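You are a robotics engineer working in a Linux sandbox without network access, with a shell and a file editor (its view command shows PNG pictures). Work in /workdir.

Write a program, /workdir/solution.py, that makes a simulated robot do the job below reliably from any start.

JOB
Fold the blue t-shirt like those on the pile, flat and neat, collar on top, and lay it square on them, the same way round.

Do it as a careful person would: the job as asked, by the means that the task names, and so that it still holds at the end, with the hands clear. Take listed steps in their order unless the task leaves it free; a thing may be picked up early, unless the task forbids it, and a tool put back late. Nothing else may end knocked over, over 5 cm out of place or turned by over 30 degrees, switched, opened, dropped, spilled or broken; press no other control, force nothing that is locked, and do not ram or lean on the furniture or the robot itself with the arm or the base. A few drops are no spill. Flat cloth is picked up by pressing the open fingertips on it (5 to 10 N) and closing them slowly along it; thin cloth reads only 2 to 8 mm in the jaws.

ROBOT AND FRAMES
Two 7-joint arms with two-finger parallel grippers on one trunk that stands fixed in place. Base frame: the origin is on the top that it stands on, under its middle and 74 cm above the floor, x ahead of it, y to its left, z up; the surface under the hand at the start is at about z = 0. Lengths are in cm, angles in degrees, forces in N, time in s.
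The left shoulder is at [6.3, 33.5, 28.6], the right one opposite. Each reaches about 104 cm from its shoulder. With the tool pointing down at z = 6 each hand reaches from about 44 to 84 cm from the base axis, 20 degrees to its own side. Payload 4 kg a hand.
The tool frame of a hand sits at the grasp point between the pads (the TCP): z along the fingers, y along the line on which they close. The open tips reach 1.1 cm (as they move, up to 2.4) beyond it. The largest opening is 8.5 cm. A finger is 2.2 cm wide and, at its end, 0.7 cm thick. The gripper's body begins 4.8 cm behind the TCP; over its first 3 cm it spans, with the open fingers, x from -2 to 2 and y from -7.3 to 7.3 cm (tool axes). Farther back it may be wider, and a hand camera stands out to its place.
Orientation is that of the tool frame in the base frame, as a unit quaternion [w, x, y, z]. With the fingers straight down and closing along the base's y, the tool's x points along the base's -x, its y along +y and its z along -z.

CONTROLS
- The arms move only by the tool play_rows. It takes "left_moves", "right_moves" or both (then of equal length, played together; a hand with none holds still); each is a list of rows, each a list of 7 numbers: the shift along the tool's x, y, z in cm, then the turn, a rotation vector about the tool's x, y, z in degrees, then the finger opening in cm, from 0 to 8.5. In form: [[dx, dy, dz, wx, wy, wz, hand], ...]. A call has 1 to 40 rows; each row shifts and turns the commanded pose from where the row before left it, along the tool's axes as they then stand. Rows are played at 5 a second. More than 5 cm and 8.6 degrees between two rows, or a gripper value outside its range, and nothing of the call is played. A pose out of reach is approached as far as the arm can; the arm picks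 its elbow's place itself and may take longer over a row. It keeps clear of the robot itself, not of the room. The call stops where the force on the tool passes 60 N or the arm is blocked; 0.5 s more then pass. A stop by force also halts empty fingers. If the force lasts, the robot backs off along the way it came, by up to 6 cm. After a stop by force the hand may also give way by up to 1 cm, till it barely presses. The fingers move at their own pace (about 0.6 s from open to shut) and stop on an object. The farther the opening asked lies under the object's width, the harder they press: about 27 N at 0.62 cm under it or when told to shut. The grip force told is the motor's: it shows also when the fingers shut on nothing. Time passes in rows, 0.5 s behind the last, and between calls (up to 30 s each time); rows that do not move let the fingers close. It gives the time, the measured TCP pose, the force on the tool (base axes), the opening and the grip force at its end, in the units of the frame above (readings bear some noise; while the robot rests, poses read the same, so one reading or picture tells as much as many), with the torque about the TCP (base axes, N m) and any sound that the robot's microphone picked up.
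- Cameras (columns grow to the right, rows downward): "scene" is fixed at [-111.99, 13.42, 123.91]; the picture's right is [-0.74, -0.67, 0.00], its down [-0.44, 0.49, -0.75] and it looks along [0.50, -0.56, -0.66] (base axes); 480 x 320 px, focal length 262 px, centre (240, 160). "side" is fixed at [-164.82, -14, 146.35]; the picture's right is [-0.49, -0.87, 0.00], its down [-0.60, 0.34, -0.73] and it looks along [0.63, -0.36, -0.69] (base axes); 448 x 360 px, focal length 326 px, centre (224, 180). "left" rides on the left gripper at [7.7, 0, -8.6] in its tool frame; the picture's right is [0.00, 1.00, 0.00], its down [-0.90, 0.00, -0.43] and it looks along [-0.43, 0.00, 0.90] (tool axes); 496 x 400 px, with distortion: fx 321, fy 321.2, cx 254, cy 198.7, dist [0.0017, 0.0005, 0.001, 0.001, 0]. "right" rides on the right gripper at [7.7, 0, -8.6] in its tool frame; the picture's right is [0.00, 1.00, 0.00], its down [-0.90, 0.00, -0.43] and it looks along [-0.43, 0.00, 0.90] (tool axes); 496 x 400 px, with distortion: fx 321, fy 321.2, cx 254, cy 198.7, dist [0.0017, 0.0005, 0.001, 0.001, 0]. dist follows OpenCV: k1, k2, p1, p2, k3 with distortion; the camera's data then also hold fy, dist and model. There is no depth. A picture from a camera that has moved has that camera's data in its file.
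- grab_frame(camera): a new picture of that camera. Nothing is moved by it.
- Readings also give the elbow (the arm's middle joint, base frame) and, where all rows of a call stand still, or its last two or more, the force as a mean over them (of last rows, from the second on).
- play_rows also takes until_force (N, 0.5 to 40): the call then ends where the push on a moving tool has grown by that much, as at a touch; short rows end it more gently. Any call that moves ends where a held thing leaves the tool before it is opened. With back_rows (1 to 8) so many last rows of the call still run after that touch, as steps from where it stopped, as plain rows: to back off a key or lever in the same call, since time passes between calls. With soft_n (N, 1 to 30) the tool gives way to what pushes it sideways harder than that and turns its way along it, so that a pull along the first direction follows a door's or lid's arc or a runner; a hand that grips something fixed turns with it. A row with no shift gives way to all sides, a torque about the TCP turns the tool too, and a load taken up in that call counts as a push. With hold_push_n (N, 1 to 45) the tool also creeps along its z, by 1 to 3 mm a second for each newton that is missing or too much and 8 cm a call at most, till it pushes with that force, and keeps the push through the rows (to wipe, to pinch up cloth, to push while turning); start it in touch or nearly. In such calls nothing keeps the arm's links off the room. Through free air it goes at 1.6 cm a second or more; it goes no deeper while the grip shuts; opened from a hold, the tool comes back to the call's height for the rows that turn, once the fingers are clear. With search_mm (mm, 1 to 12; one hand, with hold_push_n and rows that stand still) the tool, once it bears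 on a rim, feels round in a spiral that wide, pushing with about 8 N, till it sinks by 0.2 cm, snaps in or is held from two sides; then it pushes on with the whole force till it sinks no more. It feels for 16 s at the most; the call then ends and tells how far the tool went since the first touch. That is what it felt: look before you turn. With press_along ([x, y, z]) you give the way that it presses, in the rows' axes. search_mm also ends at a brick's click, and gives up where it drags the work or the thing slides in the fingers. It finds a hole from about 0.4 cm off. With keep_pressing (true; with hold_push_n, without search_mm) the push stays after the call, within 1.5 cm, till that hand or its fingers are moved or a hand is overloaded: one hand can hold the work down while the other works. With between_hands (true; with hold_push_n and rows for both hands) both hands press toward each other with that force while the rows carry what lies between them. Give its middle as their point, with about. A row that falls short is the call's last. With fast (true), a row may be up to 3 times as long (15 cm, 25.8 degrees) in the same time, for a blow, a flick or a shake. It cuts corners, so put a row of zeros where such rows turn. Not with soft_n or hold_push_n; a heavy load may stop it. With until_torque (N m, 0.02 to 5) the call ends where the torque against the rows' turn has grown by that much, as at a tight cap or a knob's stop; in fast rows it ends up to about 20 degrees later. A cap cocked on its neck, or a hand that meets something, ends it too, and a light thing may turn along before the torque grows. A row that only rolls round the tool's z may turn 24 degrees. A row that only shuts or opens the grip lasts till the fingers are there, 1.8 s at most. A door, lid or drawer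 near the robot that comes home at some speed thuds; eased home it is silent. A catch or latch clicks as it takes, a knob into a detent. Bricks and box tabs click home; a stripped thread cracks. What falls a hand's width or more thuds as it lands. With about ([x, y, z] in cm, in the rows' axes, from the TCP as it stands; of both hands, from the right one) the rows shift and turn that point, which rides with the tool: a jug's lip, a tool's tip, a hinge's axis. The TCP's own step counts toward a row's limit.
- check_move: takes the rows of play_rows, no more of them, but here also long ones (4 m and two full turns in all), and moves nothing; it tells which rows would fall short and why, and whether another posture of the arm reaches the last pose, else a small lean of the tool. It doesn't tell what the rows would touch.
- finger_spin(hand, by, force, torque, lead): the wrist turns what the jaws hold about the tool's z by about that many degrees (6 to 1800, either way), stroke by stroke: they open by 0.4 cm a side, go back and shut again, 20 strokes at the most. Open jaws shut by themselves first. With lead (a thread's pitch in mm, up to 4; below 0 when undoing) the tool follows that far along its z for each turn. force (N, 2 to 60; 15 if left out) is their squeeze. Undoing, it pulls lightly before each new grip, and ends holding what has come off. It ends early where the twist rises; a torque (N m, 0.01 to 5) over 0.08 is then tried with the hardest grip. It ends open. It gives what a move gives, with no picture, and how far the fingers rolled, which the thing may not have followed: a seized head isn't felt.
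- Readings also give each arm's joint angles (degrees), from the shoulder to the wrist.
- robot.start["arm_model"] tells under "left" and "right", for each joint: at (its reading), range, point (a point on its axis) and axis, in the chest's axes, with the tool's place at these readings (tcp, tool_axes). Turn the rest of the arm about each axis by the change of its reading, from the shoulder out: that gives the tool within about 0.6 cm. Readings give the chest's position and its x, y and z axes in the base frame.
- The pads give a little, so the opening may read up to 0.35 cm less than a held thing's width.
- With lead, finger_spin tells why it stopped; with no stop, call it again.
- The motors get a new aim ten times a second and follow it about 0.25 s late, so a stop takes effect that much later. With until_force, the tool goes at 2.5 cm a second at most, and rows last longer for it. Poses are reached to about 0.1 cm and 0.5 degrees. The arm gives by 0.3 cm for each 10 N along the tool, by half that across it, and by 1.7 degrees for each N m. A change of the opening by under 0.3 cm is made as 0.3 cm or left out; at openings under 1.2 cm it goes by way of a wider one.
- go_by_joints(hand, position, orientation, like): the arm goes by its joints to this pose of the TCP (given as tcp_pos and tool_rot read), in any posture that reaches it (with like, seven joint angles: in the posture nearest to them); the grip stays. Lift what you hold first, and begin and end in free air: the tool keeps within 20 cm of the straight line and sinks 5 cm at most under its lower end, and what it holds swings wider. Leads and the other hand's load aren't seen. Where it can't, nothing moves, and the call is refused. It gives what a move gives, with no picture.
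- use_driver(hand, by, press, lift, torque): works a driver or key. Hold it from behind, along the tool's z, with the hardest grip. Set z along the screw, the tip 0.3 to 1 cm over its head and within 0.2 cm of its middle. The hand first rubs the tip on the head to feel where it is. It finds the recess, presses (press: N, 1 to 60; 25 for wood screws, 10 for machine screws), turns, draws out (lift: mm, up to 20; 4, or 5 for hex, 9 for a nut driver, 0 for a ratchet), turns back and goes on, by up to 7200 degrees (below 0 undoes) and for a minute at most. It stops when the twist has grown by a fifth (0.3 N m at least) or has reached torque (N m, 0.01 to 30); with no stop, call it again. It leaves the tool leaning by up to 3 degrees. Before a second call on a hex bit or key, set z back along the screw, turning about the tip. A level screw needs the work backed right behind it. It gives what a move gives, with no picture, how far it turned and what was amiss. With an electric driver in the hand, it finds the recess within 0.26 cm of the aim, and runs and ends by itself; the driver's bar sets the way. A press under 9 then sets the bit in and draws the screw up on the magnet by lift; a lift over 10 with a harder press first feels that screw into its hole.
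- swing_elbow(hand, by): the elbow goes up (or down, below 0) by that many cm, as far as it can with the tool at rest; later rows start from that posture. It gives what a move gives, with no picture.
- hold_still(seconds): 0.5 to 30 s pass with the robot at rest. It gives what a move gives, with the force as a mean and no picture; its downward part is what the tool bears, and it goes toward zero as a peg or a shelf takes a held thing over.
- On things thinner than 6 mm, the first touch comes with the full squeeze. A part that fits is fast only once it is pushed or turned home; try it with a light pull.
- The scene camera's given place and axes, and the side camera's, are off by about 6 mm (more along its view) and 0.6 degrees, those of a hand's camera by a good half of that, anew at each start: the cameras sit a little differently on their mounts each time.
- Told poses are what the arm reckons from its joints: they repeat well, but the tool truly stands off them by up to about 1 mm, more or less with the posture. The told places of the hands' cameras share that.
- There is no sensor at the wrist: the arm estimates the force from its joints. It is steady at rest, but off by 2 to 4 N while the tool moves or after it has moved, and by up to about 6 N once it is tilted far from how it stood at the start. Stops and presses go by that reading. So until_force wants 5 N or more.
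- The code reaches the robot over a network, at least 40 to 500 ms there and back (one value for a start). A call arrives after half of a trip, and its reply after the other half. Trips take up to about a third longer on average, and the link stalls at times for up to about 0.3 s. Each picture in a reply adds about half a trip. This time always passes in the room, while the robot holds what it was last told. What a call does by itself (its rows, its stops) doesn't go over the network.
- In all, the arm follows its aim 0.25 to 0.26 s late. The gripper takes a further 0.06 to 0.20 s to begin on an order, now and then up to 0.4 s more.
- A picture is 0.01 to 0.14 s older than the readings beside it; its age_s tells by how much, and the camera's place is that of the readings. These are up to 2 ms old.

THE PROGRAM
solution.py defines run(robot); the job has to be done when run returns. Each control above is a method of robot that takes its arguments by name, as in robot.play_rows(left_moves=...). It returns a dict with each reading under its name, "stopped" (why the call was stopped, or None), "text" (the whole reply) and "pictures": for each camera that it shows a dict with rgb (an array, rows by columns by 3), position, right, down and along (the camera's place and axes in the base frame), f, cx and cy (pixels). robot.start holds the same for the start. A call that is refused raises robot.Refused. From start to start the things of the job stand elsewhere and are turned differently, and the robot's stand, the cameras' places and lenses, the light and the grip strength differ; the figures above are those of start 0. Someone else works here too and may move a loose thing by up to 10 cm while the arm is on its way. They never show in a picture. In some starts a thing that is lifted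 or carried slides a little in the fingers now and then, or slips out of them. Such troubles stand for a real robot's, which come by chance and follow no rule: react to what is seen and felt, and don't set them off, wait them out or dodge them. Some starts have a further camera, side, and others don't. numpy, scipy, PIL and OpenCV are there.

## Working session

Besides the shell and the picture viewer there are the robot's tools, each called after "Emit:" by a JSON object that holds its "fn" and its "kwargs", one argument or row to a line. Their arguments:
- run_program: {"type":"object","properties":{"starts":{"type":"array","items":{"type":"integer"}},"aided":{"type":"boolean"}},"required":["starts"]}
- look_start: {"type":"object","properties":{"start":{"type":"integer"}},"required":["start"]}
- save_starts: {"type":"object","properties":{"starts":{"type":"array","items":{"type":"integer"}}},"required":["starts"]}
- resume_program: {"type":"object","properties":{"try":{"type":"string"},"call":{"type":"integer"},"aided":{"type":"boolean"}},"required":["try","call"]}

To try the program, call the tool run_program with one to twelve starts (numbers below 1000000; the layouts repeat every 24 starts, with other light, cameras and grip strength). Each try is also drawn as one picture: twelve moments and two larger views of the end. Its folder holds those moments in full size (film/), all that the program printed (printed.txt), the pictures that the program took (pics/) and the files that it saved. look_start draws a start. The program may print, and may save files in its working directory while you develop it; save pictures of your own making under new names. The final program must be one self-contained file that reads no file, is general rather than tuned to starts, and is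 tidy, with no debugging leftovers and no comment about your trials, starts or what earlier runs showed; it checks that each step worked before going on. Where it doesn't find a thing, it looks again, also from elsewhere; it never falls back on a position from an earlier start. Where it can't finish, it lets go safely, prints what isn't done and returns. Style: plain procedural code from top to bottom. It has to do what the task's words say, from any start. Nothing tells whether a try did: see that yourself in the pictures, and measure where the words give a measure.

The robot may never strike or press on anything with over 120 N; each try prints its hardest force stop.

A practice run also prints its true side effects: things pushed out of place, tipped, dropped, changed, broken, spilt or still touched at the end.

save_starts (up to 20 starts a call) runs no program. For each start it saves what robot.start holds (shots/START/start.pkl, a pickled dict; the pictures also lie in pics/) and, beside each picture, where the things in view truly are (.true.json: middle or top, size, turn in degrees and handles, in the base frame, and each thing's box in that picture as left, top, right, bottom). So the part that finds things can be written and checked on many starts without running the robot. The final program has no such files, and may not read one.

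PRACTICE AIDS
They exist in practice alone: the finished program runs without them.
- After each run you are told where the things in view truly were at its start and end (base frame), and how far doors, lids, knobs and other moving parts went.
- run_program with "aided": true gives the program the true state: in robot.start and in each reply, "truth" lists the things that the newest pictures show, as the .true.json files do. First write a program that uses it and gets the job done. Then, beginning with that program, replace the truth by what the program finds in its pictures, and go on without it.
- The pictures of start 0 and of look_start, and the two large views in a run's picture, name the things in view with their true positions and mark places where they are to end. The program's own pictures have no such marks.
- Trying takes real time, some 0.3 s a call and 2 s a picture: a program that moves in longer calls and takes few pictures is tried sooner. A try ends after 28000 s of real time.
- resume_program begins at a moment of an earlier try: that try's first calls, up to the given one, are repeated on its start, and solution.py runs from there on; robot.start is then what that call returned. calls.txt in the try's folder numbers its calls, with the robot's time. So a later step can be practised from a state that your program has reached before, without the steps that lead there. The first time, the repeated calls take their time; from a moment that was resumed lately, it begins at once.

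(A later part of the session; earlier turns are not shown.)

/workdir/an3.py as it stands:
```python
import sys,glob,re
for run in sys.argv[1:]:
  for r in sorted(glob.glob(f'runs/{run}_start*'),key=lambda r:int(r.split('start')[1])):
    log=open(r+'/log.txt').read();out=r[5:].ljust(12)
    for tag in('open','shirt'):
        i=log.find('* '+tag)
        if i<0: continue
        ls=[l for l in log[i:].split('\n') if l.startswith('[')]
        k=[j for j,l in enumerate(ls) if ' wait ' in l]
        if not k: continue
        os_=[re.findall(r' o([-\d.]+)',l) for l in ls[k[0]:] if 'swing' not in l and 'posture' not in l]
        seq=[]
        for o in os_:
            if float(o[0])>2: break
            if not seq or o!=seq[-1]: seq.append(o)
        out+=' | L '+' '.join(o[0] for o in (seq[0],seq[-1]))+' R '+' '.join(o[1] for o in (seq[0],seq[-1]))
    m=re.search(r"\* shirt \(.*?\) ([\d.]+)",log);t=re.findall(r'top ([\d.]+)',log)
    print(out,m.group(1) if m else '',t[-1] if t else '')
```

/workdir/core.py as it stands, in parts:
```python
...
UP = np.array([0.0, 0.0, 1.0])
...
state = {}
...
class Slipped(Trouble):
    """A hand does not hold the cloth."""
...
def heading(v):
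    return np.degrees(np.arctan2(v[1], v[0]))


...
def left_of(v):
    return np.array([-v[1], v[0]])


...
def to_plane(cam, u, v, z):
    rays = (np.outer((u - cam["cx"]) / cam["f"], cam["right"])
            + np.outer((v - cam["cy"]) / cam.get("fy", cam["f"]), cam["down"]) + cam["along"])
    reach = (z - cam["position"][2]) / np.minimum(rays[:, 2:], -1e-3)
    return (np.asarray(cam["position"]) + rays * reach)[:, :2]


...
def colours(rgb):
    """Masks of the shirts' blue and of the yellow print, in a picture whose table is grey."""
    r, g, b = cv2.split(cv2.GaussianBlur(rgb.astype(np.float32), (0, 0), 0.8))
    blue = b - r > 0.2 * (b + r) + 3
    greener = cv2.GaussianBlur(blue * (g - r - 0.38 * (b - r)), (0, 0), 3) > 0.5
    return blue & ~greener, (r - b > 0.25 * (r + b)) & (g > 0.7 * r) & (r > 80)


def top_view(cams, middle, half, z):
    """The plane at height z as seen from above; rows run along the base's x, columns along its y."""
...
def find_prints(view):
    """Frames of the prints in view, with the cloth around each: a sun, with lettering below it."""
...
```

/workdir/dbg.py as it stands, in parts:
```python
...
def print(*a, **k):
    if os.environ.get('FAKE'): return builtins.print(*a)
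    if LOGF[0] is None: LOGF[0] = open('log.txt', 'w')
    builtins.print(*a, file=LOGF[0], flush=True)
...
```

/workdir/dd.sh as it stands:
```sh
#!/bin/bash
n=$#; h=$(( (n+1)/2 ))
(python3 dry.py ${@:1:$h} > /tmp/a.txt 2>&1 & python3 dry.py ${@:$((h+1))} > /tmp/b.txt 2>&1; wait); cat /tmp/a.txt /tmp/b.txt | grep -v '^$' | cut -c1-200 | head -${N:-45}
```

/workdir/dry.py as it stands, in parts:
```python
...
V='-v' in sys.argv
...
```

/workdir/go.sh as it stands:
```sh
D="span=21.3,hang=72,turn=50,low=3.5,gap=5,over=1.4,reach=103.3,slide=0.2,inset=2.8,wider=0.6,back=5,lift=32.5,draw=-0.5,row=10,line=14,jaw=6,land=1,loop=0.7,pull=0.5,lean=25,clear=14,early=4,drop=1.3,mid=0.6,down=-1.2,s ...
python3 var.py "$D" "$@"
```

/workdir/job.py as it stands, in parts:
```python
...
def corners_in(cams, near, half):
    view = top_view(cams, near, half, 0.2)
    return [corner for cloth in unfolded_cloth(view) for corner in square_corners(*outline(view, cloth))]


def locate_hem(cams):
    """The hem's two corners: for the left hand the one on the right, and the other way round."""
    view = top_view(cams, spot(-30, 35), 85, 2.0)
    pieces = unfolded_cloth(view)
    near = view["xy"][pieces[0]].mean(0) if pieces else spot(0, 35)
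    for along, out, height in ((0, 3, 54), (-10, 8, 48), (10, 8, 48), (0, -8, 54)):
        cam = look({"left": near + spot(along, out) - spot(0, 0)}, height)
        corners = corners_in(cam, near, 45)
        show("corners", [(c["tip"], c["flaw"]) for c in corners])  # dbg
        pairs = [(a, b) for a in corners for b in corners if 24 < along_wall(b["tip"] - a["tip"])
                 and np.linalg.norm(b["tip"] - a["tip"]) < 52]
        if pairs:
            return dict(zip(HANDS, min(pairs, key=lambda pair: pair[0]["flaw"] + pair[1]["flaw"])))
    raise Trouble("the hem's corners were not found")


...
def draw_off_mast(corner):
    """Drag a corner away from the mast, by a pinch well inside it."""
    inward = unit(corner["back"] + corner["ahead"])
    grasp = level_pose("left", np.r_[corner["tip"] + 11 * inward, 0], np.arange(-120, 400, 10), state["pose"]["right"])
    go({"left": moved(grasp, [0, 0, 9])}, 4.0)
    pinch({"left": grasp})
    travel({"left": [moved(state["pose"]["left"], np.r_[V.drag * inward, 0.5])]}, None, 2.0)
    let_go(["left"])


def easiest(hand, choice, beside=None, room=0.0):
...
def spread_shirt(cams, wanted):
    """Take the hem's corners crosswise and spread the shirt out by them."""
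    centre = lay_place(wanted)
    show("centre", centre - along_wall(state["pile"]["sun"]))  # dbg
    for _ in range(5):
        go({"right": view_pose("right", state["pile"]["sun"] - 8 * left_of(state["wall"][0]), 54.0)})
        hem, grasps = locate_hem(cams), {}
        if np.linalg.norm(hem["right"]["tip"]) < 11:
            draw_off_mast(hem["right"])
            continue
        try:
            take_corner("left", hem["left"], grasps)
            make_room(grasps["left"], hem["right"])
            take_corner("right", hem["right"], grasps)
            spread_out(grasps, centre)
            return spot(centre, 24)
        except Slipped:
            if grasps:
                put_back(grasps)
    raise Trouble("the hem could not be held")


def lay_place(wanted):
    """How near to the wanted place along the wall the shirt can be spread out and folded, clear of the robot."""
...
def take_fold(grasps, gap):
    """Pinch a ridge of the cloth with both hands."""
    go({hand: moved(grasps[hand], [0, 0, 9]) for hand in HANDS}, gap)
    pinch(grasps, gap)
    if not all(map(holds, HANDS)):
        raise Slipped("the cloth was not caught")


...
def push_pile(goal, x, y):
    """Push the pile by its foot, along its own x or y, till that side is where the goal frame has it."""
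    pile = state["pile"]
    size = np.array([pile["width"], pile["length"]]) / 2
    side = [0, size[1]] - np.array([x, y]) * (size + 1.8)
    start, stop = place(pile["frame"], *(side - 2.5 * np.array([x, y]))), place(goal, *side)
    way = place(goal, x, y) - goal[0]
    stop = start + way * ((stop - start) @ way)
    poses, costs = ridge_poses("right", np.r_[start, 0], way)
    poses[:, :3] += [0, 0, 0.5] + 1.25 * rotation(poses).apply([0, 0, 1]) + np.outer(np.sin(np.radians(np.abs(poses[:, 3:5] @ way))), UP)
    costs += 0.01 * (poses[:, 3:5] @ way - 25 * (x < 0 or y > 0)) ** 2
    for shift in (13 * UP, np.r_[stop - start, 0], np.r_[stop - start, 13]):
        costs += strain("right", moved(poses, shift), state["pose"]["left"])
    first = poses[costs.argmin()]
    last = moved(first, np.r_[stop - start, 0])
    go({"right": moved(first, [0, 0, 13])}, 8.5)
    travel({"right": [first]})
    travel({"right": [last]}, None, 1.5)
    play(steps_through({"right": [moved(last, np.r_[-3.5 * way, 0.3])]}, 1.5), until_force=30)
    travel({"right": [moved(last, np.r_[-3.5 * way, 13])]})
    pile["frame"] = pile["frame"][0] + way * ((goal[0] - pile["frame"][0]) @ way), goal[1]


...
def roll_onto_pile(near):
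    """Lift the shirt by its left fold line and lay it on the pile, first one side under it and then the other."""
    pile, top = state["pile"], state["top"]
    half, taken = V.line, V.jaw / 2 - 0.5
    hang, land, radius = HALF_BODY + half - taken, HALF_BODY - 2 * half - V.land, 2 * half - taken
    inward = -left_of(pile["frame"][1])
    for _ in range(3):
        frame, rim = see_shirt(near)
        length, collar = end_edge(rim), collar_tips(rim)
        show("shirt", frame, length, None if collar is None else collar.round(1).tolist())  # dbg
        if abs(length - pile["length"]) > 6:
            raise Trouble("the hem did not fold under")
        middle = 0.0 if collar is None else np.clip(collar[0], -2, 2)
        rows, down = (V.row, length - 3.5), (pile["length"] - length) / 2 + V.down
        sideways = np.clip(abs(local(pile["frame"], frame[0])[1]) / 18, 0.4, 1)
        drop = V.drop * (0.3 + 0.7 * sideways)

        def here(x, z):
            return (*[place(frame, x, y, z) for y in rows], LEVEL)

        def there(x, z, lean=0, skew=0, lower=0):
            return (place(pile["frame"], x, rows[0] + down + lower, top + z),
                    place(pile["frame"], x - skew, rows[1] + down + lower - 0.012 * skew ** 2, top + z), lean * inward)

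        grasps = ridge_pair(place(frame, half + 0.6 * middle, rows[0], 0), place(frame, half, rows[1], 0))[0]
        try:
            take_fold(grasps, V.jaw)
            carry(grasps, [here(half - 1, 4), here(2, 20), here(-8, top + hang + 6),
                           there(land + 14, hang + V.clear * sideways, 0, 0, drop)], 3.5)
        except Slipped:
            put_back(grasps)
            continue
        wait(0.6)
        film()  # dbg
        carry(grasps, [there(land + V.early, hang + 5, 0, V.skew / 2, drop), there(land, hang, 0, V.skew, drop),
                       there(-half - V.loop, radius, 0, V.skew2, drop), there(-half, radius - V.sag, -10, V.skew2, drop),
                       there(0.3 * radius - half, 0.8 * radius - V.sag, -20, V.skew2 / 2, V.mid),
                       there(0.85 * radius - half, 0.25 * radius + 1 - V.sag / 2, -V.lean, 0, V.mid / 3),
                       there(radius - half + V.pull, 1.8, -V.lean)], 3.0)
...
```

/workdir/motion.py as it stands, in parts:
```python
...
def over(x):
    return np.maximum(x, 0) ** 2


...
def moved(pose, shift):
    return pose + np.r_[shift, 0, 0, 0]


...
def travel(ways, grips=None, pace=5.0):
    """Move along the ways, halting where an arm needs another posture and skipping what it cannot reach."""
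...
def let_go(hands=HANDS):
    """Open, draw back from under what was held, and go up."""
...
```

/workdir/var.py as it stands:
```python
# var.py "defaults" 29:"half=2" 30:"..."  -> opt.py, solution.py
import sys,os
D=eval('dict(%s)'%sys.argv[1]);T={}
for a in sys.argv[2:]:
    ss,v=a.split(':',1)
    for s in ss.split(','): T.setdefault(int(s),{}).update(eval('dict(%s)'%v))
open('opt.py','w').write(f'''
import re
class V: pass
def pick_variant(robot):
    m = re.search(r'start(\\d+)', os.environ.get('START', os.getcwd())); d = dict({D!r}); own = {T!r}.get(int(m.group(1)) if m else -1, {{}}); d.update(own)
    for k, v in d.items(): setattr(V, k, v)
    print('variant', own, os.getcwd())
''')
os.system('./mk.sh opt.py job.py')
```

```bash
cd /workdir && cat dry.py fake.py mk.sh
```

```text
# kinematic dry run with perception replaced by the truth: dry.py [-v] N...
import os,sys;os.environ['FAKE']='1'
import numpy as np,solution as S,fake,time
from util import *
V='-v' in sys.argv
if not V:
    S.log=lambda tag:None;S.predict=lambda *a:None;S.log_plan=lambda *a:None;S.print=lambda *a,**k:print(*a) if 'Traceback' in str(a[0]) else None
    S.show=lambda tag,*a:print('*',tag,np.round(a[0]),end=' ') if tag in('centre','shift','wait','swung') else None
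S.keep=lambda c:None
for n in [int(a) for a in sys.argv[1:] if a!='-v']:
    print('\n=====',n,'AB'[int(LAY[n%24]['a']>20)]);S.TB.clear();S.state.clear();f=fake.Fake(n);t0=time.time()
    tr=f.start['truth'];sh=[t for t in tr if t['name']=='blue t-shirt'][0];P=LAY[n%24]['pile'];c=np.array(P['centre'][:2]);d=-S.direction(P['yaw']+90)
    A,B=[np.array(q[:2]) for q in sh['own_corners'][:2]]
    S.find_prints=lambda v:[((c+1.5*d,d),np.ones(1))]
    S.pile_in=lambda *a:{'frame':(c-17.4*d,d),'sun':c+1.5*d,'width':27.2,'length':35.1}
    e=S.unit(B-A);m=-S.left_of(e)
    h=S.heading(e);D=S.direction
    K=[{'tip':A,'back':D(h-40),'ahead':D(h+50),'flaw':.3},{'tip':B,'back':D(h+220),'ahead':D(h+130),'flaw':.3}]
    if not hasattr(S,'dom'): S.dom=S.draw_off_mast
    def dom(c): S.dom(c);c['tip']=c['tip']+S.V.drag*S.unit(c['back']+c['ahead'])
    S.draw_off_mast=dom
    S.corners_in=lambda *a:K
    S.unfolded_cloth=lambda v:[np.linalg.norm(v['xy']-sh['centre'][:2],axis=-1)<10]
    def shape(l,r):
        return np.array([(x,36) for x in np.arange(-r,l,.25)]+[(x,y) for x in(l,-r) for y in np.arange(5,36,.25)]+[(x,max(0,abs(x)-7)*.4) for x in np.arange(-r,l,.25)])
    def pf(near,z,folded=True):
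        S.overview(near,z,56)
        return (near,-S.state['wall'][0] if z<1 else S.state['pile']['frame'][1]),shape(23.3,23.3)-[0,18]
    S.see_print=pf;os.environ['START']=f'start{n}'
    pr=f.play_rows
    def play(**k):
        if 'until_force' in k:
            k.pop('until_force')
            for h in k: k[h]=k[h][:16]
        return pr(**k)
    f.play_rows=play
    S.run(f);print('\n sim t',round(f.t),'postures',f.np,'cpu',round(time.time()-t0))
# kinematic stand-in for the robot: pseudo-inverse arms; reports limits, wall and arm-arm nearness
import sys,json,numpy as np,importlib
from util import *
from scipy.spatial.transform import Rotation as R
from scipy.spatial.distance import cdist
import solution as S
H=('left','right')
class Fake:
    class Refused(Exception): pass
    def __init__(s,n):
        s.start=start(n);tr=[]
        for c in ('scene','side','left','right'):
            try: tr+=json.load(open(f'shots/{n}/pics/000_{c}.true.json'))['things']
            except Exception: pass
        s.start['truth']=tr;s.r=dict(s.start);s.t=0;s.n=0;s.np=0
    def pts(s,h,r):
        P,tcp,ax,_=S.linkage(h,np.array([r[h+'_joint angles']]));P=P[0];tcp=tcp[0];ax=ax[0]
        return np.vstack([np.linspace(P[1]*[1,1,0],P[1],4),np.linspace(P[1],P[3],8),np.linspace(P[3],P[5],6),np.linspace(P[5],tcp-7*ax[:,2],5),tcp+ax@S.CAMERA_IN_TOOL]),tcp,ax
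    def play_rows(s,fast=False,**k):
        r=dict(s.r);n=max(len(k.get(h+'_moves') or []) for h in H);assert n<=40;s.n+=1;bad={}
        def flag(key,v):
            if v>.3: bad[key]=max(bad.get(key,0),round(float(v),1))
        for i in range(n):
            for h in H:
                rows=k.get(h+'_moves')
                if not rows: continue
                x=rows[i];m=3 if fast else 1
                p=np.array(r[h+'_tcp_pos'],float);q=R.from_quat(np.roll(r[h+'_tool_rot'],-1))
                assert np.linalg.norm(x[:3])<=5*m and np.linalg.norm(x[3:6])<=8.6*m and 0<=x[6]<=8.5,x
                p=p+q.apply(x[:3]);q=q*R.from_rotvec(x[3:6],degrees=True)
                r[h+'_tcp_pos']=p.tolist();r[h+'_tool_rot']=np.roll(q.as_quat(),1).tolist();r[h+'_opening']=max(.36,x[6])
                pose=S.pose_of(p,q,0);a=np.array([r[h+'_joint angles']],float)
                for _ in range(2): a=S.follow(h,a,pose)
                r[h+'_joint angles']=a[0].tolist();P,tcp,ax=s.pts(h,r);r[h+'_elbow']=P[11].tolist()
                lo,hi=np.transpose(s.start['arm_model'][h]['range'])
                for jn,v in enumerate(np.maximum(lo-a[0],a[0]-hi)): flag(f'{h[0]}q{jn+1}',v)
                flag(h[0]+'miss',np.linalg.norm(tcp-p)-.5)
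                if S.state.get('wall'): flag(h[0]+'wall',9-S.from_wall(P[:-1]).min());flag(h[0]+'cam',5-S.from_wall(P[-1]))
                flag(h[0]+'mast',8-np.linalg.norm(P[:,:2],axis=1).min())
            flag('arms',12-cdist(s.pts('left',r)[0][:-1],s.pts('right',r)[0][:-1]).min())
        if bad:
            import traceback;st=[f.name for f in traceback.extract_stack() if f.filename.endswith('solution.py')]
            print('\n   !!','>'.join(x for x in st[2:] if x not in('travel','play')),bad,end=' ')
        s.t+=n*.2+.7;r['t']=round(s.t,1);s.r=r;return r
    def go_by_joints(s,hand,like,**k):
        s.r=dict(s.r);s.r[hand+'_joint angles']=like;s.r[hand+'_elbow']=s.pts(hand,s.r)[0][11].tolist();s.t+=4;s.np+=1;return s.r
    def swing_elbow(s,hand,by):
        c=S.postures(hand)[:19];like=c[S.linkage(hand,c)[0][:,3,2].argmax()].tolist();s.np-=1;return s.go_by_joints(hand,like)
    def hold_still(s,seconds): s.t+=seconds;return s.r
    def grab_frame(s,camera):
        if camera not in s.start['pictures']: raise s.Refused()
        return {'pictures':s.start['pictures']}
#!/bin/bash
cat core.py motion.py dbg.py "$@" > solution.py && python3 -c "import ast;ast.parse(open('solution.py').read())"
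```

```bash
cd /workdir && cp job.py job_042.py && cp core.py core_042.py && cp motion.py motion_042.py && cat > t9.py <<'E'
# yellow mask statistics over the saved cams
import glob,pickle,re,sys,numpy as np,cv2,core as C
def test(th):
    def colours(rgb):
        r, g, b = cv2.split(cv2.GaussianBlur(rgb.astype(np.float32), (0, 0), 0.8))
        blue = b - r > 0.2 * (b + r) + 3
        greener = cv2.GaussianBlur(blue * (g - r - 0.38 * (b - r)), (0, 0), 3) > 0.5
        return blue & ~greener, (r - b > th * (r + b)) & (g > 0.7 * r) & (r > 80)
    C.colours=colours
for r in sys.argv[1:]:
  for f in sorted(glob.glob(f'runs/{r}/cam*.pkl')):
    cam,poses,wall=pickle.load(open(f,'rb'))
    c=C.to_plane(cam,np.array([250.]),np.array([160.]),3.)[0]
    out=[]
    for th in (0.25,0.15,0.08):
        test(th);v=C.top_view([cam],c,45,3.)
        ps=C.find_prints(v)
        out.append([(p[0][0].round(1).tolist(),round(C.heading(p[0][1]),1), int((v['yellow']&(np.linalg.norm(v['xy']-p[0][0],axis=-1)<6)).sum()/25)) for p in ps])
    if any(out): print(f[5:],*out,sep=' | ')
E
python3 t9.py 042_start78 042_start75 042_start81
```

```text
042_start78/cam02.pkl | [([52.6, -59.5], np.float64(-134.1), 9)] | [([52.6, -59.5], np.float64(-134.1), 11)] | [([52.5, -59.5], np.float64(-134.1), 13)]
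042_start78/cam03.pkl | [([52.6, -59.6], np.float64(-134.2), 9)] | [([52.5, -59.6], np.float64(-134.2), 11)] | [([52.6, -59.6], np.float64(-134.2), 13)]
042_start78/cam07.pkl | [([41.1, -7.6], np.float64(-140.3), 11)] | [([41.1, -7.6], np.float64(-140.3), 12)] | [([41.1, -7.6], np.float64(-140.3), 13)]
042_start78/cam08.pkl | [([52.7, -59.2], np.float64(-134.4), 9)] | [([52.6, -59.2], np.float64(-134.4), 12)] | [([52.6, -59.2], np.float64(-134.4), 13)]
042_start78/cam09.pkl | [([43.3, -51.0], np.float64(-131.8), 9)] | [([43.3, -51.1], np.float64(-131.8), 12)] | [([43.3, -51.1], np.float64(-131.8), 13)]
042_start78/cam10.pkl | [([38.6, -6.1], np.float64(-148.7), 11)] | [([38.6, -6.1], np.float64(-148.7), 12)] | [([38.6, -6.1], np.float64(-148.7), 13)]
042_start78/cam11.pkl | [([44.7, -49.9], np.float64(-134.5), 10)] | [([44.8, -49.9], np.float64(-134.5), 13)] | [([44.8, -50.0], np.float64(-134.5), 14)]
042_start78/cam12.pkl | [] | [([53.8, -59.4], np.float64(-136.5), 12)] | [([53.8, -59.4], np.float64(-136.5), 13)]
042_start78/cam13.pkl | [] | [([53.7, -58.7], np.float64(-136.7), 12)] | [([53.6, -58.7], np.float64(-136.7), 14)]
042_start78/cam14.pkl | [] | [([53.5, -59.6], np.float64(-136.5), 11)] | [([53.6, -59.7], np.float64(-136.5), 13)]
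042_start75/cam02.pkl | [([15.3, -59.2], np.float64(-179.8), 10)] | [([15.2, -59.2], np.float64(-179.8), 12)] | [([15.2, -59.2], np.float64(-179.8), 13)]
042_start75/cam03.pkl | [([15.2, -59.2], np.float64(-179.5), 11)] | [([15.2, -59.2], np.float64(-179.5), 12)] | [([15.2, -59.2], np.float64(-179.5), 14)]
042_start75/cam07.pkl | [([42.9, -0.1], np.float64(-179.5), 10)] | [([42.9, -0.1], np.float64(-179.5), 11)] | [([42.9, -0.2], np.float64(-179.6), 12)]
042_start75/cam08.pkl | [([15.1, -58.7], np.float64(-179.5), 11)] | [([15.1, -58.8], np.float64(-179.5), 12)] | [([15.1, -58.7], np.float64(-179.5), 14)]
042_start75/cam09.pkl | [([35.4, -48.0], np.float64(-177.0), 11)] | [([35.4, -48.0], np.float64(-177.0), 12)] | [([35.4, -48.0], np.float64(-177.0), 14)]
042_start75/cam10.pkl | [([40.9, -0.4], np.float64(-178.0), 10)] | [([40.9, -0.4], np.float64(-178.0), 12)] | [([40.9, -0.4], np.float64(-178.0), 13)]
042_start75/cam11.pkl | [([38.8, -48.1], np.float64(-176.5), 13)] | [([38.8, -48.1], np.float64(-176.5), 14)] | [([38.7, -48.1], np.float64(-176.5), 15)]
042_start75/cam12.pkl | [([17.3, -58.2], np.float64(-179.6), 12)] | [([17.3, -58.2], np.float64(-179.6), 13)] | [([17.3, -58.2], np.float64(-179.6), 14)]
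042_start81/cam02.pkl | [([56.9, -61.7], np.float64(-134.4), 10)] | [([56.9, -61.7], np.float64(-134.4), 12)] | [([56.9, -61.7], np.float64(-134.4), 13)]
042_start81/cam03.pkl | [([56.9, -61.6], np.float64(-134.4), 10)] | [([56.9, -61.6], np.float64(-134.4), 12)] | [([56.9, -61.6], np.float64(-134.4), 14)]
042_start81/cam07.pkl | [([38.9, -7.2], np.float64(-133.5), 10)] | [([38.9, -7.3], np.float64(-133.5), 12)] | [([38.9, -7.2], np.float64(-133.5), 13)]
042_start81/cam08.pkl | [([56.9, -61.3], np.float64(-134.2), 10)] | [([56.9, -61.3], np.float64(-134.2), 12)] | [([56.9, -61.3], np.float64(-134.2), 14)]
042_start81/cam09.pkl | [([44.5, -49.9], np.float64(-132.3), 10)] | [([44.5, -49.9], np.float64(-132.3), 12)] | [([44.5, -49.9], np.float64(-132.3), 14)]
042_start81/cam10.pkl | [([36.9, -5.5], np.float64(-141.4), 11)] | [([36.9, -5.5], np.float64(-141.4), 12)] | [([36.9, -5.5], np.float64(-141.4), 13)]
042_start81/cam11.pkl | [([46.3, -48.4], np.float64(-135.7), 12)] | [([46.3, -48.4], np.float64(-135.7), 14)] | [([46.3, -48.4], np.float64(-135.7), 15)]
042_start81/cam12.pkl | [([58.3, -60.9], np.float64(-138.3), 12)] | [([58.3, -60.9], np.float64(-138.3), 13)] | [([58.3, -60.8], np.float64(-138.3), 14)]
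```

```bash
cd /workdir && python3 an3.py 039 040 042; cat > t10.py <<'E'
import glob,pickle,re,sys,numpy as np,cv2,core as C
from multiprocessing import Pool
def test(th):
    def colours(rgb):
        r, g, b = cv2.split(cv2.GaussianBlur(rgb.astype(np.float32), (0, 0), 0.8))
        blue = b - r > 0.2 * (b + r) + 3
        greener = cv2.GaussianBlur(blue * (g - r - 0.38 * (b - r)), (0, 0), 3) > 0.5
        return blue & ~greener, (r - b > th * (r + b)) & (g > 0.7 * r) & (r > 80)
    C.colours=colours
def one(f):
    cam,poses,wall=pickle.load(open(f,'rb'))
    c=C.to_plane(cam,np.array([250.]),np.array([160.]),3.)[0]
    out=[]
    for th in (0.25,0.12):
        test(th);v=C.top_view([cam],c,45,3.)
        out.append([(p[0][0].round(1),round(C.heading(p[0][1]),1)) for p in C.find_prints(v)])
    a,b=out
    if len(a)!=len(b) or any(np.linalg.norm(p[0]-q[0])>0.5 or abs(p[1]-q[1])>1.5 for p,q in zip(a,b)): print(f,a,b)
fs=sorted(glob.glob('runs/039*/cam*.pkl')+glob.glob('runs/04*/cam*.pkl'));print(len(fs))
with Pool(2) as p: p.map(one,fs)
E
python3 t10.py
```

```text
039_start48  | L 0.36 0.36 R 0.43 0.43 | L 0.72 0.6 R 0.72 0.67 36.43 7.3
039_start49  | L 0.48 0.48 R 0.64 0.36 | L 0.76 0.67 R 0.73 0.67 36.24 7.1
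039_start50  | L 0.4 0.4 R 0.44 0.44 | L 0.64 0.56 R 0.64 0.6 35.73 7.8
039_start51  | L 0.44 0.44 R 0.4 0.44 | L 0.68 0.6 R 0.56 0.48 35.3 7.2
039_start52  | L 0.48 0.48 R 0.41 0.41 | L 0.77 0.65 R 0.77 0.67 36.67 7.8
039_start53  | L 0.36 0.36 R 0.39 0.39 | L 0.81 0.68 R 0.73 0.68 33.78 7.9
039_start54  | L 0.36 0.36 R 0.36 0.36 | L 0.72 0.64 R 0.75 0.68 34.83 8.5
039_start56  | L 0.36 0.36 R 0.4 0.43 | L 0.76 0.68 R 0.68 0.6 36.32 7.6
039_start57  | L 0.4 0.4 R 0.4 0.4 | L 0.6 0.52 R 0.68 0.64 36.31 8.0
039_start58  | L 0.39 0.37 R 0.32 0.37 | L 0.69 0.48 R 0.6 0.6 35.6 7.6
039_start59  | L 0.72 0.49 R 0.59 0.49 | L 0.79 0.59 R 0.72 0.68 34.87 8.3
039_start60  | L 0.33 0.33 R 0.33 0.37 | L 0.85 0.67 R 0.63 0.59 34.88 8.8
040_start61  | L 0.39 0.45 R 0.39 0.39 | L 0.59 0.56 R 0.67 0.59 36.9 7.3
040_start62  | L 0.4 0.36 R 0.4 0.4 | L 0.72 0.59 R 0.72 0.68 35.67 7.6
040_start63  | L 0.44 0.48 R 0.33 0.35 | L 0.64 0.55 R 0.68 0.53 36.31 7.2
040_start64  | L 0.32 0.32 R 0.4 0.4 | L 0.65 0.49 R 0.76 0.68 36.09 7.5
040_start65  | L 0.32 0.32 R 0.4 0.4 | L 0.59 0.43 R 0.72 0.65 35.36 7.5
040_start66  | L 0.39 0.39 R 0.39 0.39 | L 0.84 0.73 R 0.59 0.59 36.65 7.8
040_start67  | L 0.45 0.45 R 0.76 0.73 | L 0.73 0.48 R 0.84 0.73 36.33 7.3
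040_start68  | L 0.7 0.35 R 0.51 0.47 | L 0.66 0.47 R 0.86 0.7 36.44 7.7
040_start69  | L 0.38 0.38 R 0.45 0.38 | L 0.8 0.66 R 0.63 0.59 36.52 8.3
040_start70  | L 0.4 0.33 R 0.4 0.4 | L 0.64 0.53 R 0.64 0.48 36.22 8.4
040_start71  | L 0.43 0.36 R 0.65 0.65 | L 0.76 0.65 R 0.76 0.65 35.84 7.9
040_start72  | L 0.4 0.48 R 0.4 0.36 | L 0.68 0.55 R 0.72 0.65 35.7 8.3
042_start55   
042_start73  | L 0.41 0.44 R 0.59 0.56  33.8
042_start74  | L 0.43 0.43 R 0.48 0.48 | L 0.65 0.55 R 0.65 0.6 36.24 8.1
042_start75  | L 0.35 0.35 R 0.38 0.38 | L 0.63 0.56 R 0.77 0.66 35.79 8.6
042_start76  | L 0.65 0.53 R 0.68 0.68 | L 0.76 0.65 R 0.68 0.65 36.28 7.8
042_start77  | L 0.35 0.35 R 0.35 0.35 | L 0.75 0.67 R 0.81 0.72 35.46 7.0
042_start78  | L 0.44 0.48 R 0.52 0.36 | L 0.72 0.44 R 0.76 0.72 35.95 7.3
042_start79  | L 0.31 0.31 R 0.39 0.39 | L 0.81 0.64 R 0.76 0.67 37.3 7.8
042_start81  | L 0.48 0.45 R 0.39 0.39 | L 0.39 0.36 R 0.67 0.64 37.74 7.5
042_start83  | L 0.36 0.33 R 0.45 0.39 | L 0.63 0.51 R 0.72 0.69 36.27 7.6
042_start103  
042_start127 | L 0.36 0.32 R 0.47 0.29 | L 0.43 0.43 R 0.76 0.72 36.69 7.8
569
runs/042_start78/cam12.pkl [] [(array([ 53.8, -59.4]), np.float64(-136.5))]
runs/042_start78/cam13.pkl [] [(array([ 53.6, -58.7]), np.float64(-136.7))]
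runs/042_start78/cam14.pkl [] [(array([ 53.6, -59.6]), np.float64(-136.5))]
```

```bash
cd /workdir && python3 - <<'E'
s=open('core.py').read()
s=s.replace("(r - b > 0.25 * (r + b))","(r - b > 0.12 * (r + b))")
open('core.py','w').write(s)
s=open('job.py').read()
def rep(a,b):
    global s
    assert s.count(a)==1,a
    s=s.replace(a,b)
rep('''def locate_hem(cams):
''','''def locate_hem(cams, known):
''')
rep('''        corners = corners_in(cam, near, 45)
''','''        corners = corners_in(cam, near, 45) + known
''')
rep('''    """Drag a corner away from the mast, by a pinch well inside it."""''','''    """Drag a corner away from the mast, by a pinch well inside it, and tell where it then lies."""''')
rep('''    let_go(["left"])
''','''    let_go(["left"])
    return dict(corner, tip=corner["tip"] + (V.drag + 1.3) * inward, flaw=3.0)
''')
rep('''    centre = lay_place(wanted)
''','''    centre, drawn = lay_place(wanted), []
''')
rep('''        hem, grasps = locate_hem(cams), {}
        if np.linalg.norm(hem["right"]["tip"]) < 11:
            draw_off_mast(hem["right"])
            continue
''','''        hem, grasps = locate_hem(cams, drawn), {}
        drawn = [draw_off_mast(hem["right"])] if np.linalg.norm(hem["right"]["tip"]) < 11 else []
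        if drawn:
            continue
''')
rep('''    costs += 0.01 * (poses[:, 3:5] @ way - 25 * (x < 0 or y > 0)) ** 2
''','''    costs += 0.01 * (poses[:, 3:5] @ way - 25 * (x < 0 or y > 0)) ** 2 + 0.05 * over(-10 - poses[:, 3:5] @ way)
''')
rep('''    travel({"right": [first]})
    travel({"right": [last]}, None, 1.5)
''','''    travel({"right": [moved(first, 3 * UP)]})
    travel({"right": [first, last]}, None, 1.5)
''')
rep('''    inward = -left_of(pile["frame"][1])
    for _ in range(3):
''','''    inward, row = -left_of(pile["frame"][1]), V.row
    for _ in range(3):
''')
rep("rows, down = (V.row, length - 3.5)","rows, down = (row, length - 3.5)")
rep('''            take_fold(grasps, V.jaw)
''','''            take_fold(grasps, V.jaw)
            if state["opening"]["left"] < 0.5 and row == V.row:
                row += 1.5
                raise Slipped("the hem beneath was not caught")
''')
open('job.py','w').write(s)
E
sed -i 's/over=1.4/over=1.1/;s/mid=0.6/mid=-1.3/;s/skew=2.5,skew2=5.2/skew=3,skew2=5.8/' go.sh && bash go.sh && python3 dry.py -v 1 2>&1 | grep "o8.5 *$\|r:\[[-0-9.]*, [-0-9.]*, [12]\.[0-9]\]\|!!" | grep "r:\[[-0-9.]*, [-0-9.]*, [12]\.[0-9]\]\|!!" | cut -c1-200; N=70 ./dd.sh 1 15 25 39 17 41 7 31
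```

```text
[5s t=30.7] play  l:[39.2, 26.0, 17.5] [-15, -30, 40] F[0, 0, 0] o0.36 r:[57.0, 43.8, 2.5] [4, -3, 140] F[0, 0, 0] o0.36
[5s t=30.7] wait  l:[39.2, 26.0, 17.5] [-15, -30, 40] F[0, 0, 0] o0.36 r:[57.0, 43.8, 2.5] [4, -3, 140] F[0, 0, 0] o0.36
[8s t=71.9] play  l:[75.2, 42.2, 2.6] [0, 18, 90] F[0, 0, 0] o0.36 r:[35.8, 42.2, 2.6] [0, -27, 270] F[0, 0, 0] o0.36
[8s t=71.9] wait  l:[75.2, 42.2, 2.6] [0, 18, 90] F[0, 0, 0] o0.36 r:[35.8, 42.2, 2.6] [0, -27, 270] F[0, 0, 0] o0.36
[9s t=105.1] play  l:[49.2, 20.1, 38.3] [4, -4, 135] F[0, 0, 0] o8.5 r:[0.1, 48.0, 1.7] [9, 0, -3] F[0, 0, 0] o8.5
[9s t=106.4] play  l:[49.2, 20.1, 38.3] [4, -4, 135] F[0, 0, 0] o8.5 r:[0.3, 51.5, 2.0] [9, 0, -3] F[0, 0, 0] o8.5
[10s t=114.6] play  l:[49.2, 20.1, 38.3] [4, -4, 135] F[0, 0, 0] o8.5 r:[-6.0, 28.8, 1.6] [0, 0, 87] F[0, 0, 0] o8.5
[10s t=115.9] play  l:[49.2, 20.1, 38.3] [4, -4, 135] F[0, 0, 0] o8.5 r:[-9.5, 29.0, 1.9] [0, 0, 87] F[0, 0, 0] o8.5
[10s t=138.0] play  l:[69.3, 16.1, 2.4] [0, 0, 180] F[0, 0, 0] o0.36 r:[69.3, 38.6, 2.4] [0, 0, 180] F[0, 0, 0] o0.36
[10s t=138.0] wait  l:[69.3, 16.1, 2.4] [0, 0, 180] F[0, 0, 0] o0.36 r:[69.3, 38.6, 2.4] [0, 0, 180] F[0, 0, 0] o0.36
[10s t=139.4] play  l:[69.3, 16.0, 3.4] [0, 0, 180] F[0, 0, 0] o0.36 r:[69.3, 38.6, 2.4] [0, 0, 180] F[0, 0, 0] o0.36
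[11s t=153.4] play  l:[69.3, 17.6, 2.4] [0, 0, 180] F[0, 0, 0] o0.36 r:[69.3, 38.6, 2.4] [0, 0, 180] F[0, 0, 0] o0.36
[11s t=153.4] wait  l:[69.3, 17.6, 2.4] [0, 0, 180] F[0, 0, 0] o0.36 r:[69.3, 38.6, 2.4] [0, 0, 180] F[0, 0, 0] o0.36
[14s t=218.6] play  l:[58.5, 20.0, 38.4] [0, 0, 147] F[0, 0, 0] o8.5 r:[15.0, 27.7, 1.9] [-1, -27, 267] F[0, 0, 0] o8.5
[14s t=219.9] play  l:[58.5, 20.0, 38.4] [0, 0, 147] F[0, 0, 0] o8.5 r:[18.5, 27.5, 2.2] [-1, -27, 267] F[0, 0, 0] o8.5
   !! fold_onto_pile>move_pile>push_pile>go {'rwall': 1.0} [14s t=226.7] play  l:[58.5, 20.0, 38.4] [0, 0, 147] F[0, 0, 0] o8.5 r:[-2.0, 6.9, 14.7] [9, 0, -3] F[0, 0, 0] o8.5
   !! fold_onto_pile>move_pile>push_pile {'rwall': 1.0} [14s t=227.8] play  l:[58.5, 20.0, 38.4] [0, 0, 147] F[0, 0, 0] o8.5 r:[-2.0, 6.9, 4.7] [9, 0, -3] F[0, 0, 0] o8.5
   !! fold_onto_pile>move_pile>push_pile {'rwall': 1.0} [14s t=231.7] play  l:[58.5, 20.0, 38.4] [0, 0, 147] F[0, 0, 0] o8.5 r:[-1.0, 26.1, 1.7] [9, 0, -3] F[0, 0, 0] o8.5
[15s t=233.0] play  l:[58.5, 20.0, 38.4] [0, 0, 147] F[0, 0, 0] o8.5 r:[-1.2, 22.6, 2.0] [9, 0, -3] F[0, 0, 0] o8.5
===== 1 A
* shift 10.0 * centre 55.0 * wait 45 
   !! fold_onto_pile>move_pile>push_pile>go {'rwall': 1.0} 
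   !! fold_onto_pile>move_pile>push_pile {'rwall': 1.0} 
   !! fold_onto_pile>move_pile>push_pile {'rwall': 1.0} 
 sim t 240 postures 2 cpu 16
===== 15 A
* shift 10.0 * centre 57.0 * wait 15 
   !! fold_onto_pile>move_pile>push_pile>go {'rwall': 1.0} 
   !! fold_onto_pile>move_pile>push_pile {'rwall': 1.0} 
   !! fold_onto_pile>move_pile>push_pile {'rwall': 1.0} 
 sim t 242 postures 2 cpu 15
===== 25 A
* shift 10.0 * centre 55.0 * wait 45 
   !! fold_onto_pile>move_pile>push_pile>go {'rwall': 1.0} 
   !! fold_onto_pile>move_pile>push_pile {'rwall': 1.0} 
   !! fold_onto_pile>move_pile>push_pile {'rwall': 1.0} 
 sim t 249 postures 2 cpu 15
===== 39 A
* shift 10.0 * centre 57.0 * wait 15 
   !! fold_onto_pile>move_pile>push_pile>go {'rwall': 1.0} 
   !! fold_onto_pile>move_pile>push_pile {'rwall': 1.0} 
   !! fold_onto_pile>move_pile>push_pile {'rwall': 1.0} 
 sim t 238 postures 2 cpu 15
===== 17 A
* shift 10.0 * centre 57.0 * wait 15 
   !! fold_onto_pile>move_pile>push_pile>go {'rwall': 1.0} 
   !! fold_onto_pile>move_pile>push_pile {'rwall': 1.0} 
   !! fold_onto_pile>move_pile>push_pile {'rwall': 1.0} 
 sim t 244 postures 2 cpu 15
===== 41 A
* shift 10.0 * centre 57.0 * wait 15 
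   !! fold_onto_pile>move_pile>push_pile>go {'rwall': 1.0} 
   !! fold_onto_pile>move_pile>push_pile {'rwall': 1.0} 
   !! fold_onto_pile>move_pile>push_pile {'rwall': 1.0} 
 sim t 236 postures 1 cpu 15
===== 7 B
* shift 0.0 * centre 27.0 Traceback (most recent call last):
  File "/workdir/solution.py", line 810, in g
    try: f(robot)
         ~^^^^^^^
  File "/workdir/solution.py", line 1413, in run
    fold_onto_pile()
    ~~~~~~~~~~~~~~^^
  File "/workdir/solution.py", line 1389, in fold_onto_pile
    near = fold_hem_under(spread_shirt(cams, edge + 26), edge if left > PILE_PLAY else -np.inf)
                          ~~~~~~~~~~~~^^^^^^^^^^^^^^^^^
  File "/workdir/solution.py", line 1074, in spread_shirt
    hem, grasps = locate_hem(cams, drawn), {}
                  ~~~~~~~~~~^^^^^^^^^^^^^
  File "/workdir/solution.py", line 985, in locate_hem
    show("corners", [(c["tip"], c["flaw"]) for c in corners])  # dbg
                      ~^^^^^^^
TypeError: 'NoneType' object is not subscriptable
EXC TypeError("'NoneType' object is not subscriptable")
 sim t 35 postures 1 cpu 5
===== 31 B
* shift 0.0 * centre 26.0 Traceback (most recent call last):
  File "/workdir/solution.py", line 810, in g
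    try: f(robot)
         ~^^^^^^^
  File "/workdir/solution.py", line 1413, in run
    fold_onto_pile()
    ~~~~~~~~~~~~~~^^
  File "/workdir/solution.py", line 1389, in fold_onto_pile
    near = fold_hem_under(spread_shirt(cams, edge + 26), edge if left > PILE_PLAY else -np.inf)
                          ~~~~~~~~~~~~^^^^^^^^^^^^^^^^^
  File "/workdir/solution.py", line 1074, in spread_shirt
    hem, grasps = locate_hem(cams, drawn), {}
                  ~~~~~~~~~~^^^^^^^^^^^^^
```

```bash
cd /workdir && sed -i "s/def dom(c): S.dom(c);c\['tip'\]=c\['tip'\]+S.V.drag\*S.unit(c\['back'\]+c\['ahead'\])/def dom(c): r=S.dom(c);c['tip']=r['tip'];return r/" dry.py && N=70 ./dd.sh 7 31; cat go.sh
```

```text
===== 7 B
* shift 0.0 * centre 27.0 * wait 15 
   !! fold_onto_pile>fold_hem_under>take_fold>go {'arms': 0.7} 
   !! fold_onto_pile>roll_onto_pile>carry {'rq6': 1.6} 
 sim t 197 postures 2 cpu 15
===== 31 B
* shift 0.0 * centre 26.0 * wait 15 
   !! fold_onto_pile>fold_hem_under>take_fold>go {'arms': 1.8} 
   !! fold_onto_pile>roll_onto_pile>carry {'rq6': 2.5} 
 sim t 194 postures 3 cpu 15
D="span=21.3,hang=72,turn=50,low=3.5,gap=5,over=1.1,reach=103.3,slide=0.2,inset=2.8,wider=0.6,back=5,lift=32.5,draw=-0.5,row=10,line=14,jaw=6,land=1,loop=0.7,pull=0.5,lean=25,clear=14,early=4,drop=1.3,mid=-1.3,down=-1.2,stereo=1,sag=1,skew=3,skew2=5.8,press=0.7,drag=10"
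python3 var.py "$D" "$@"
```

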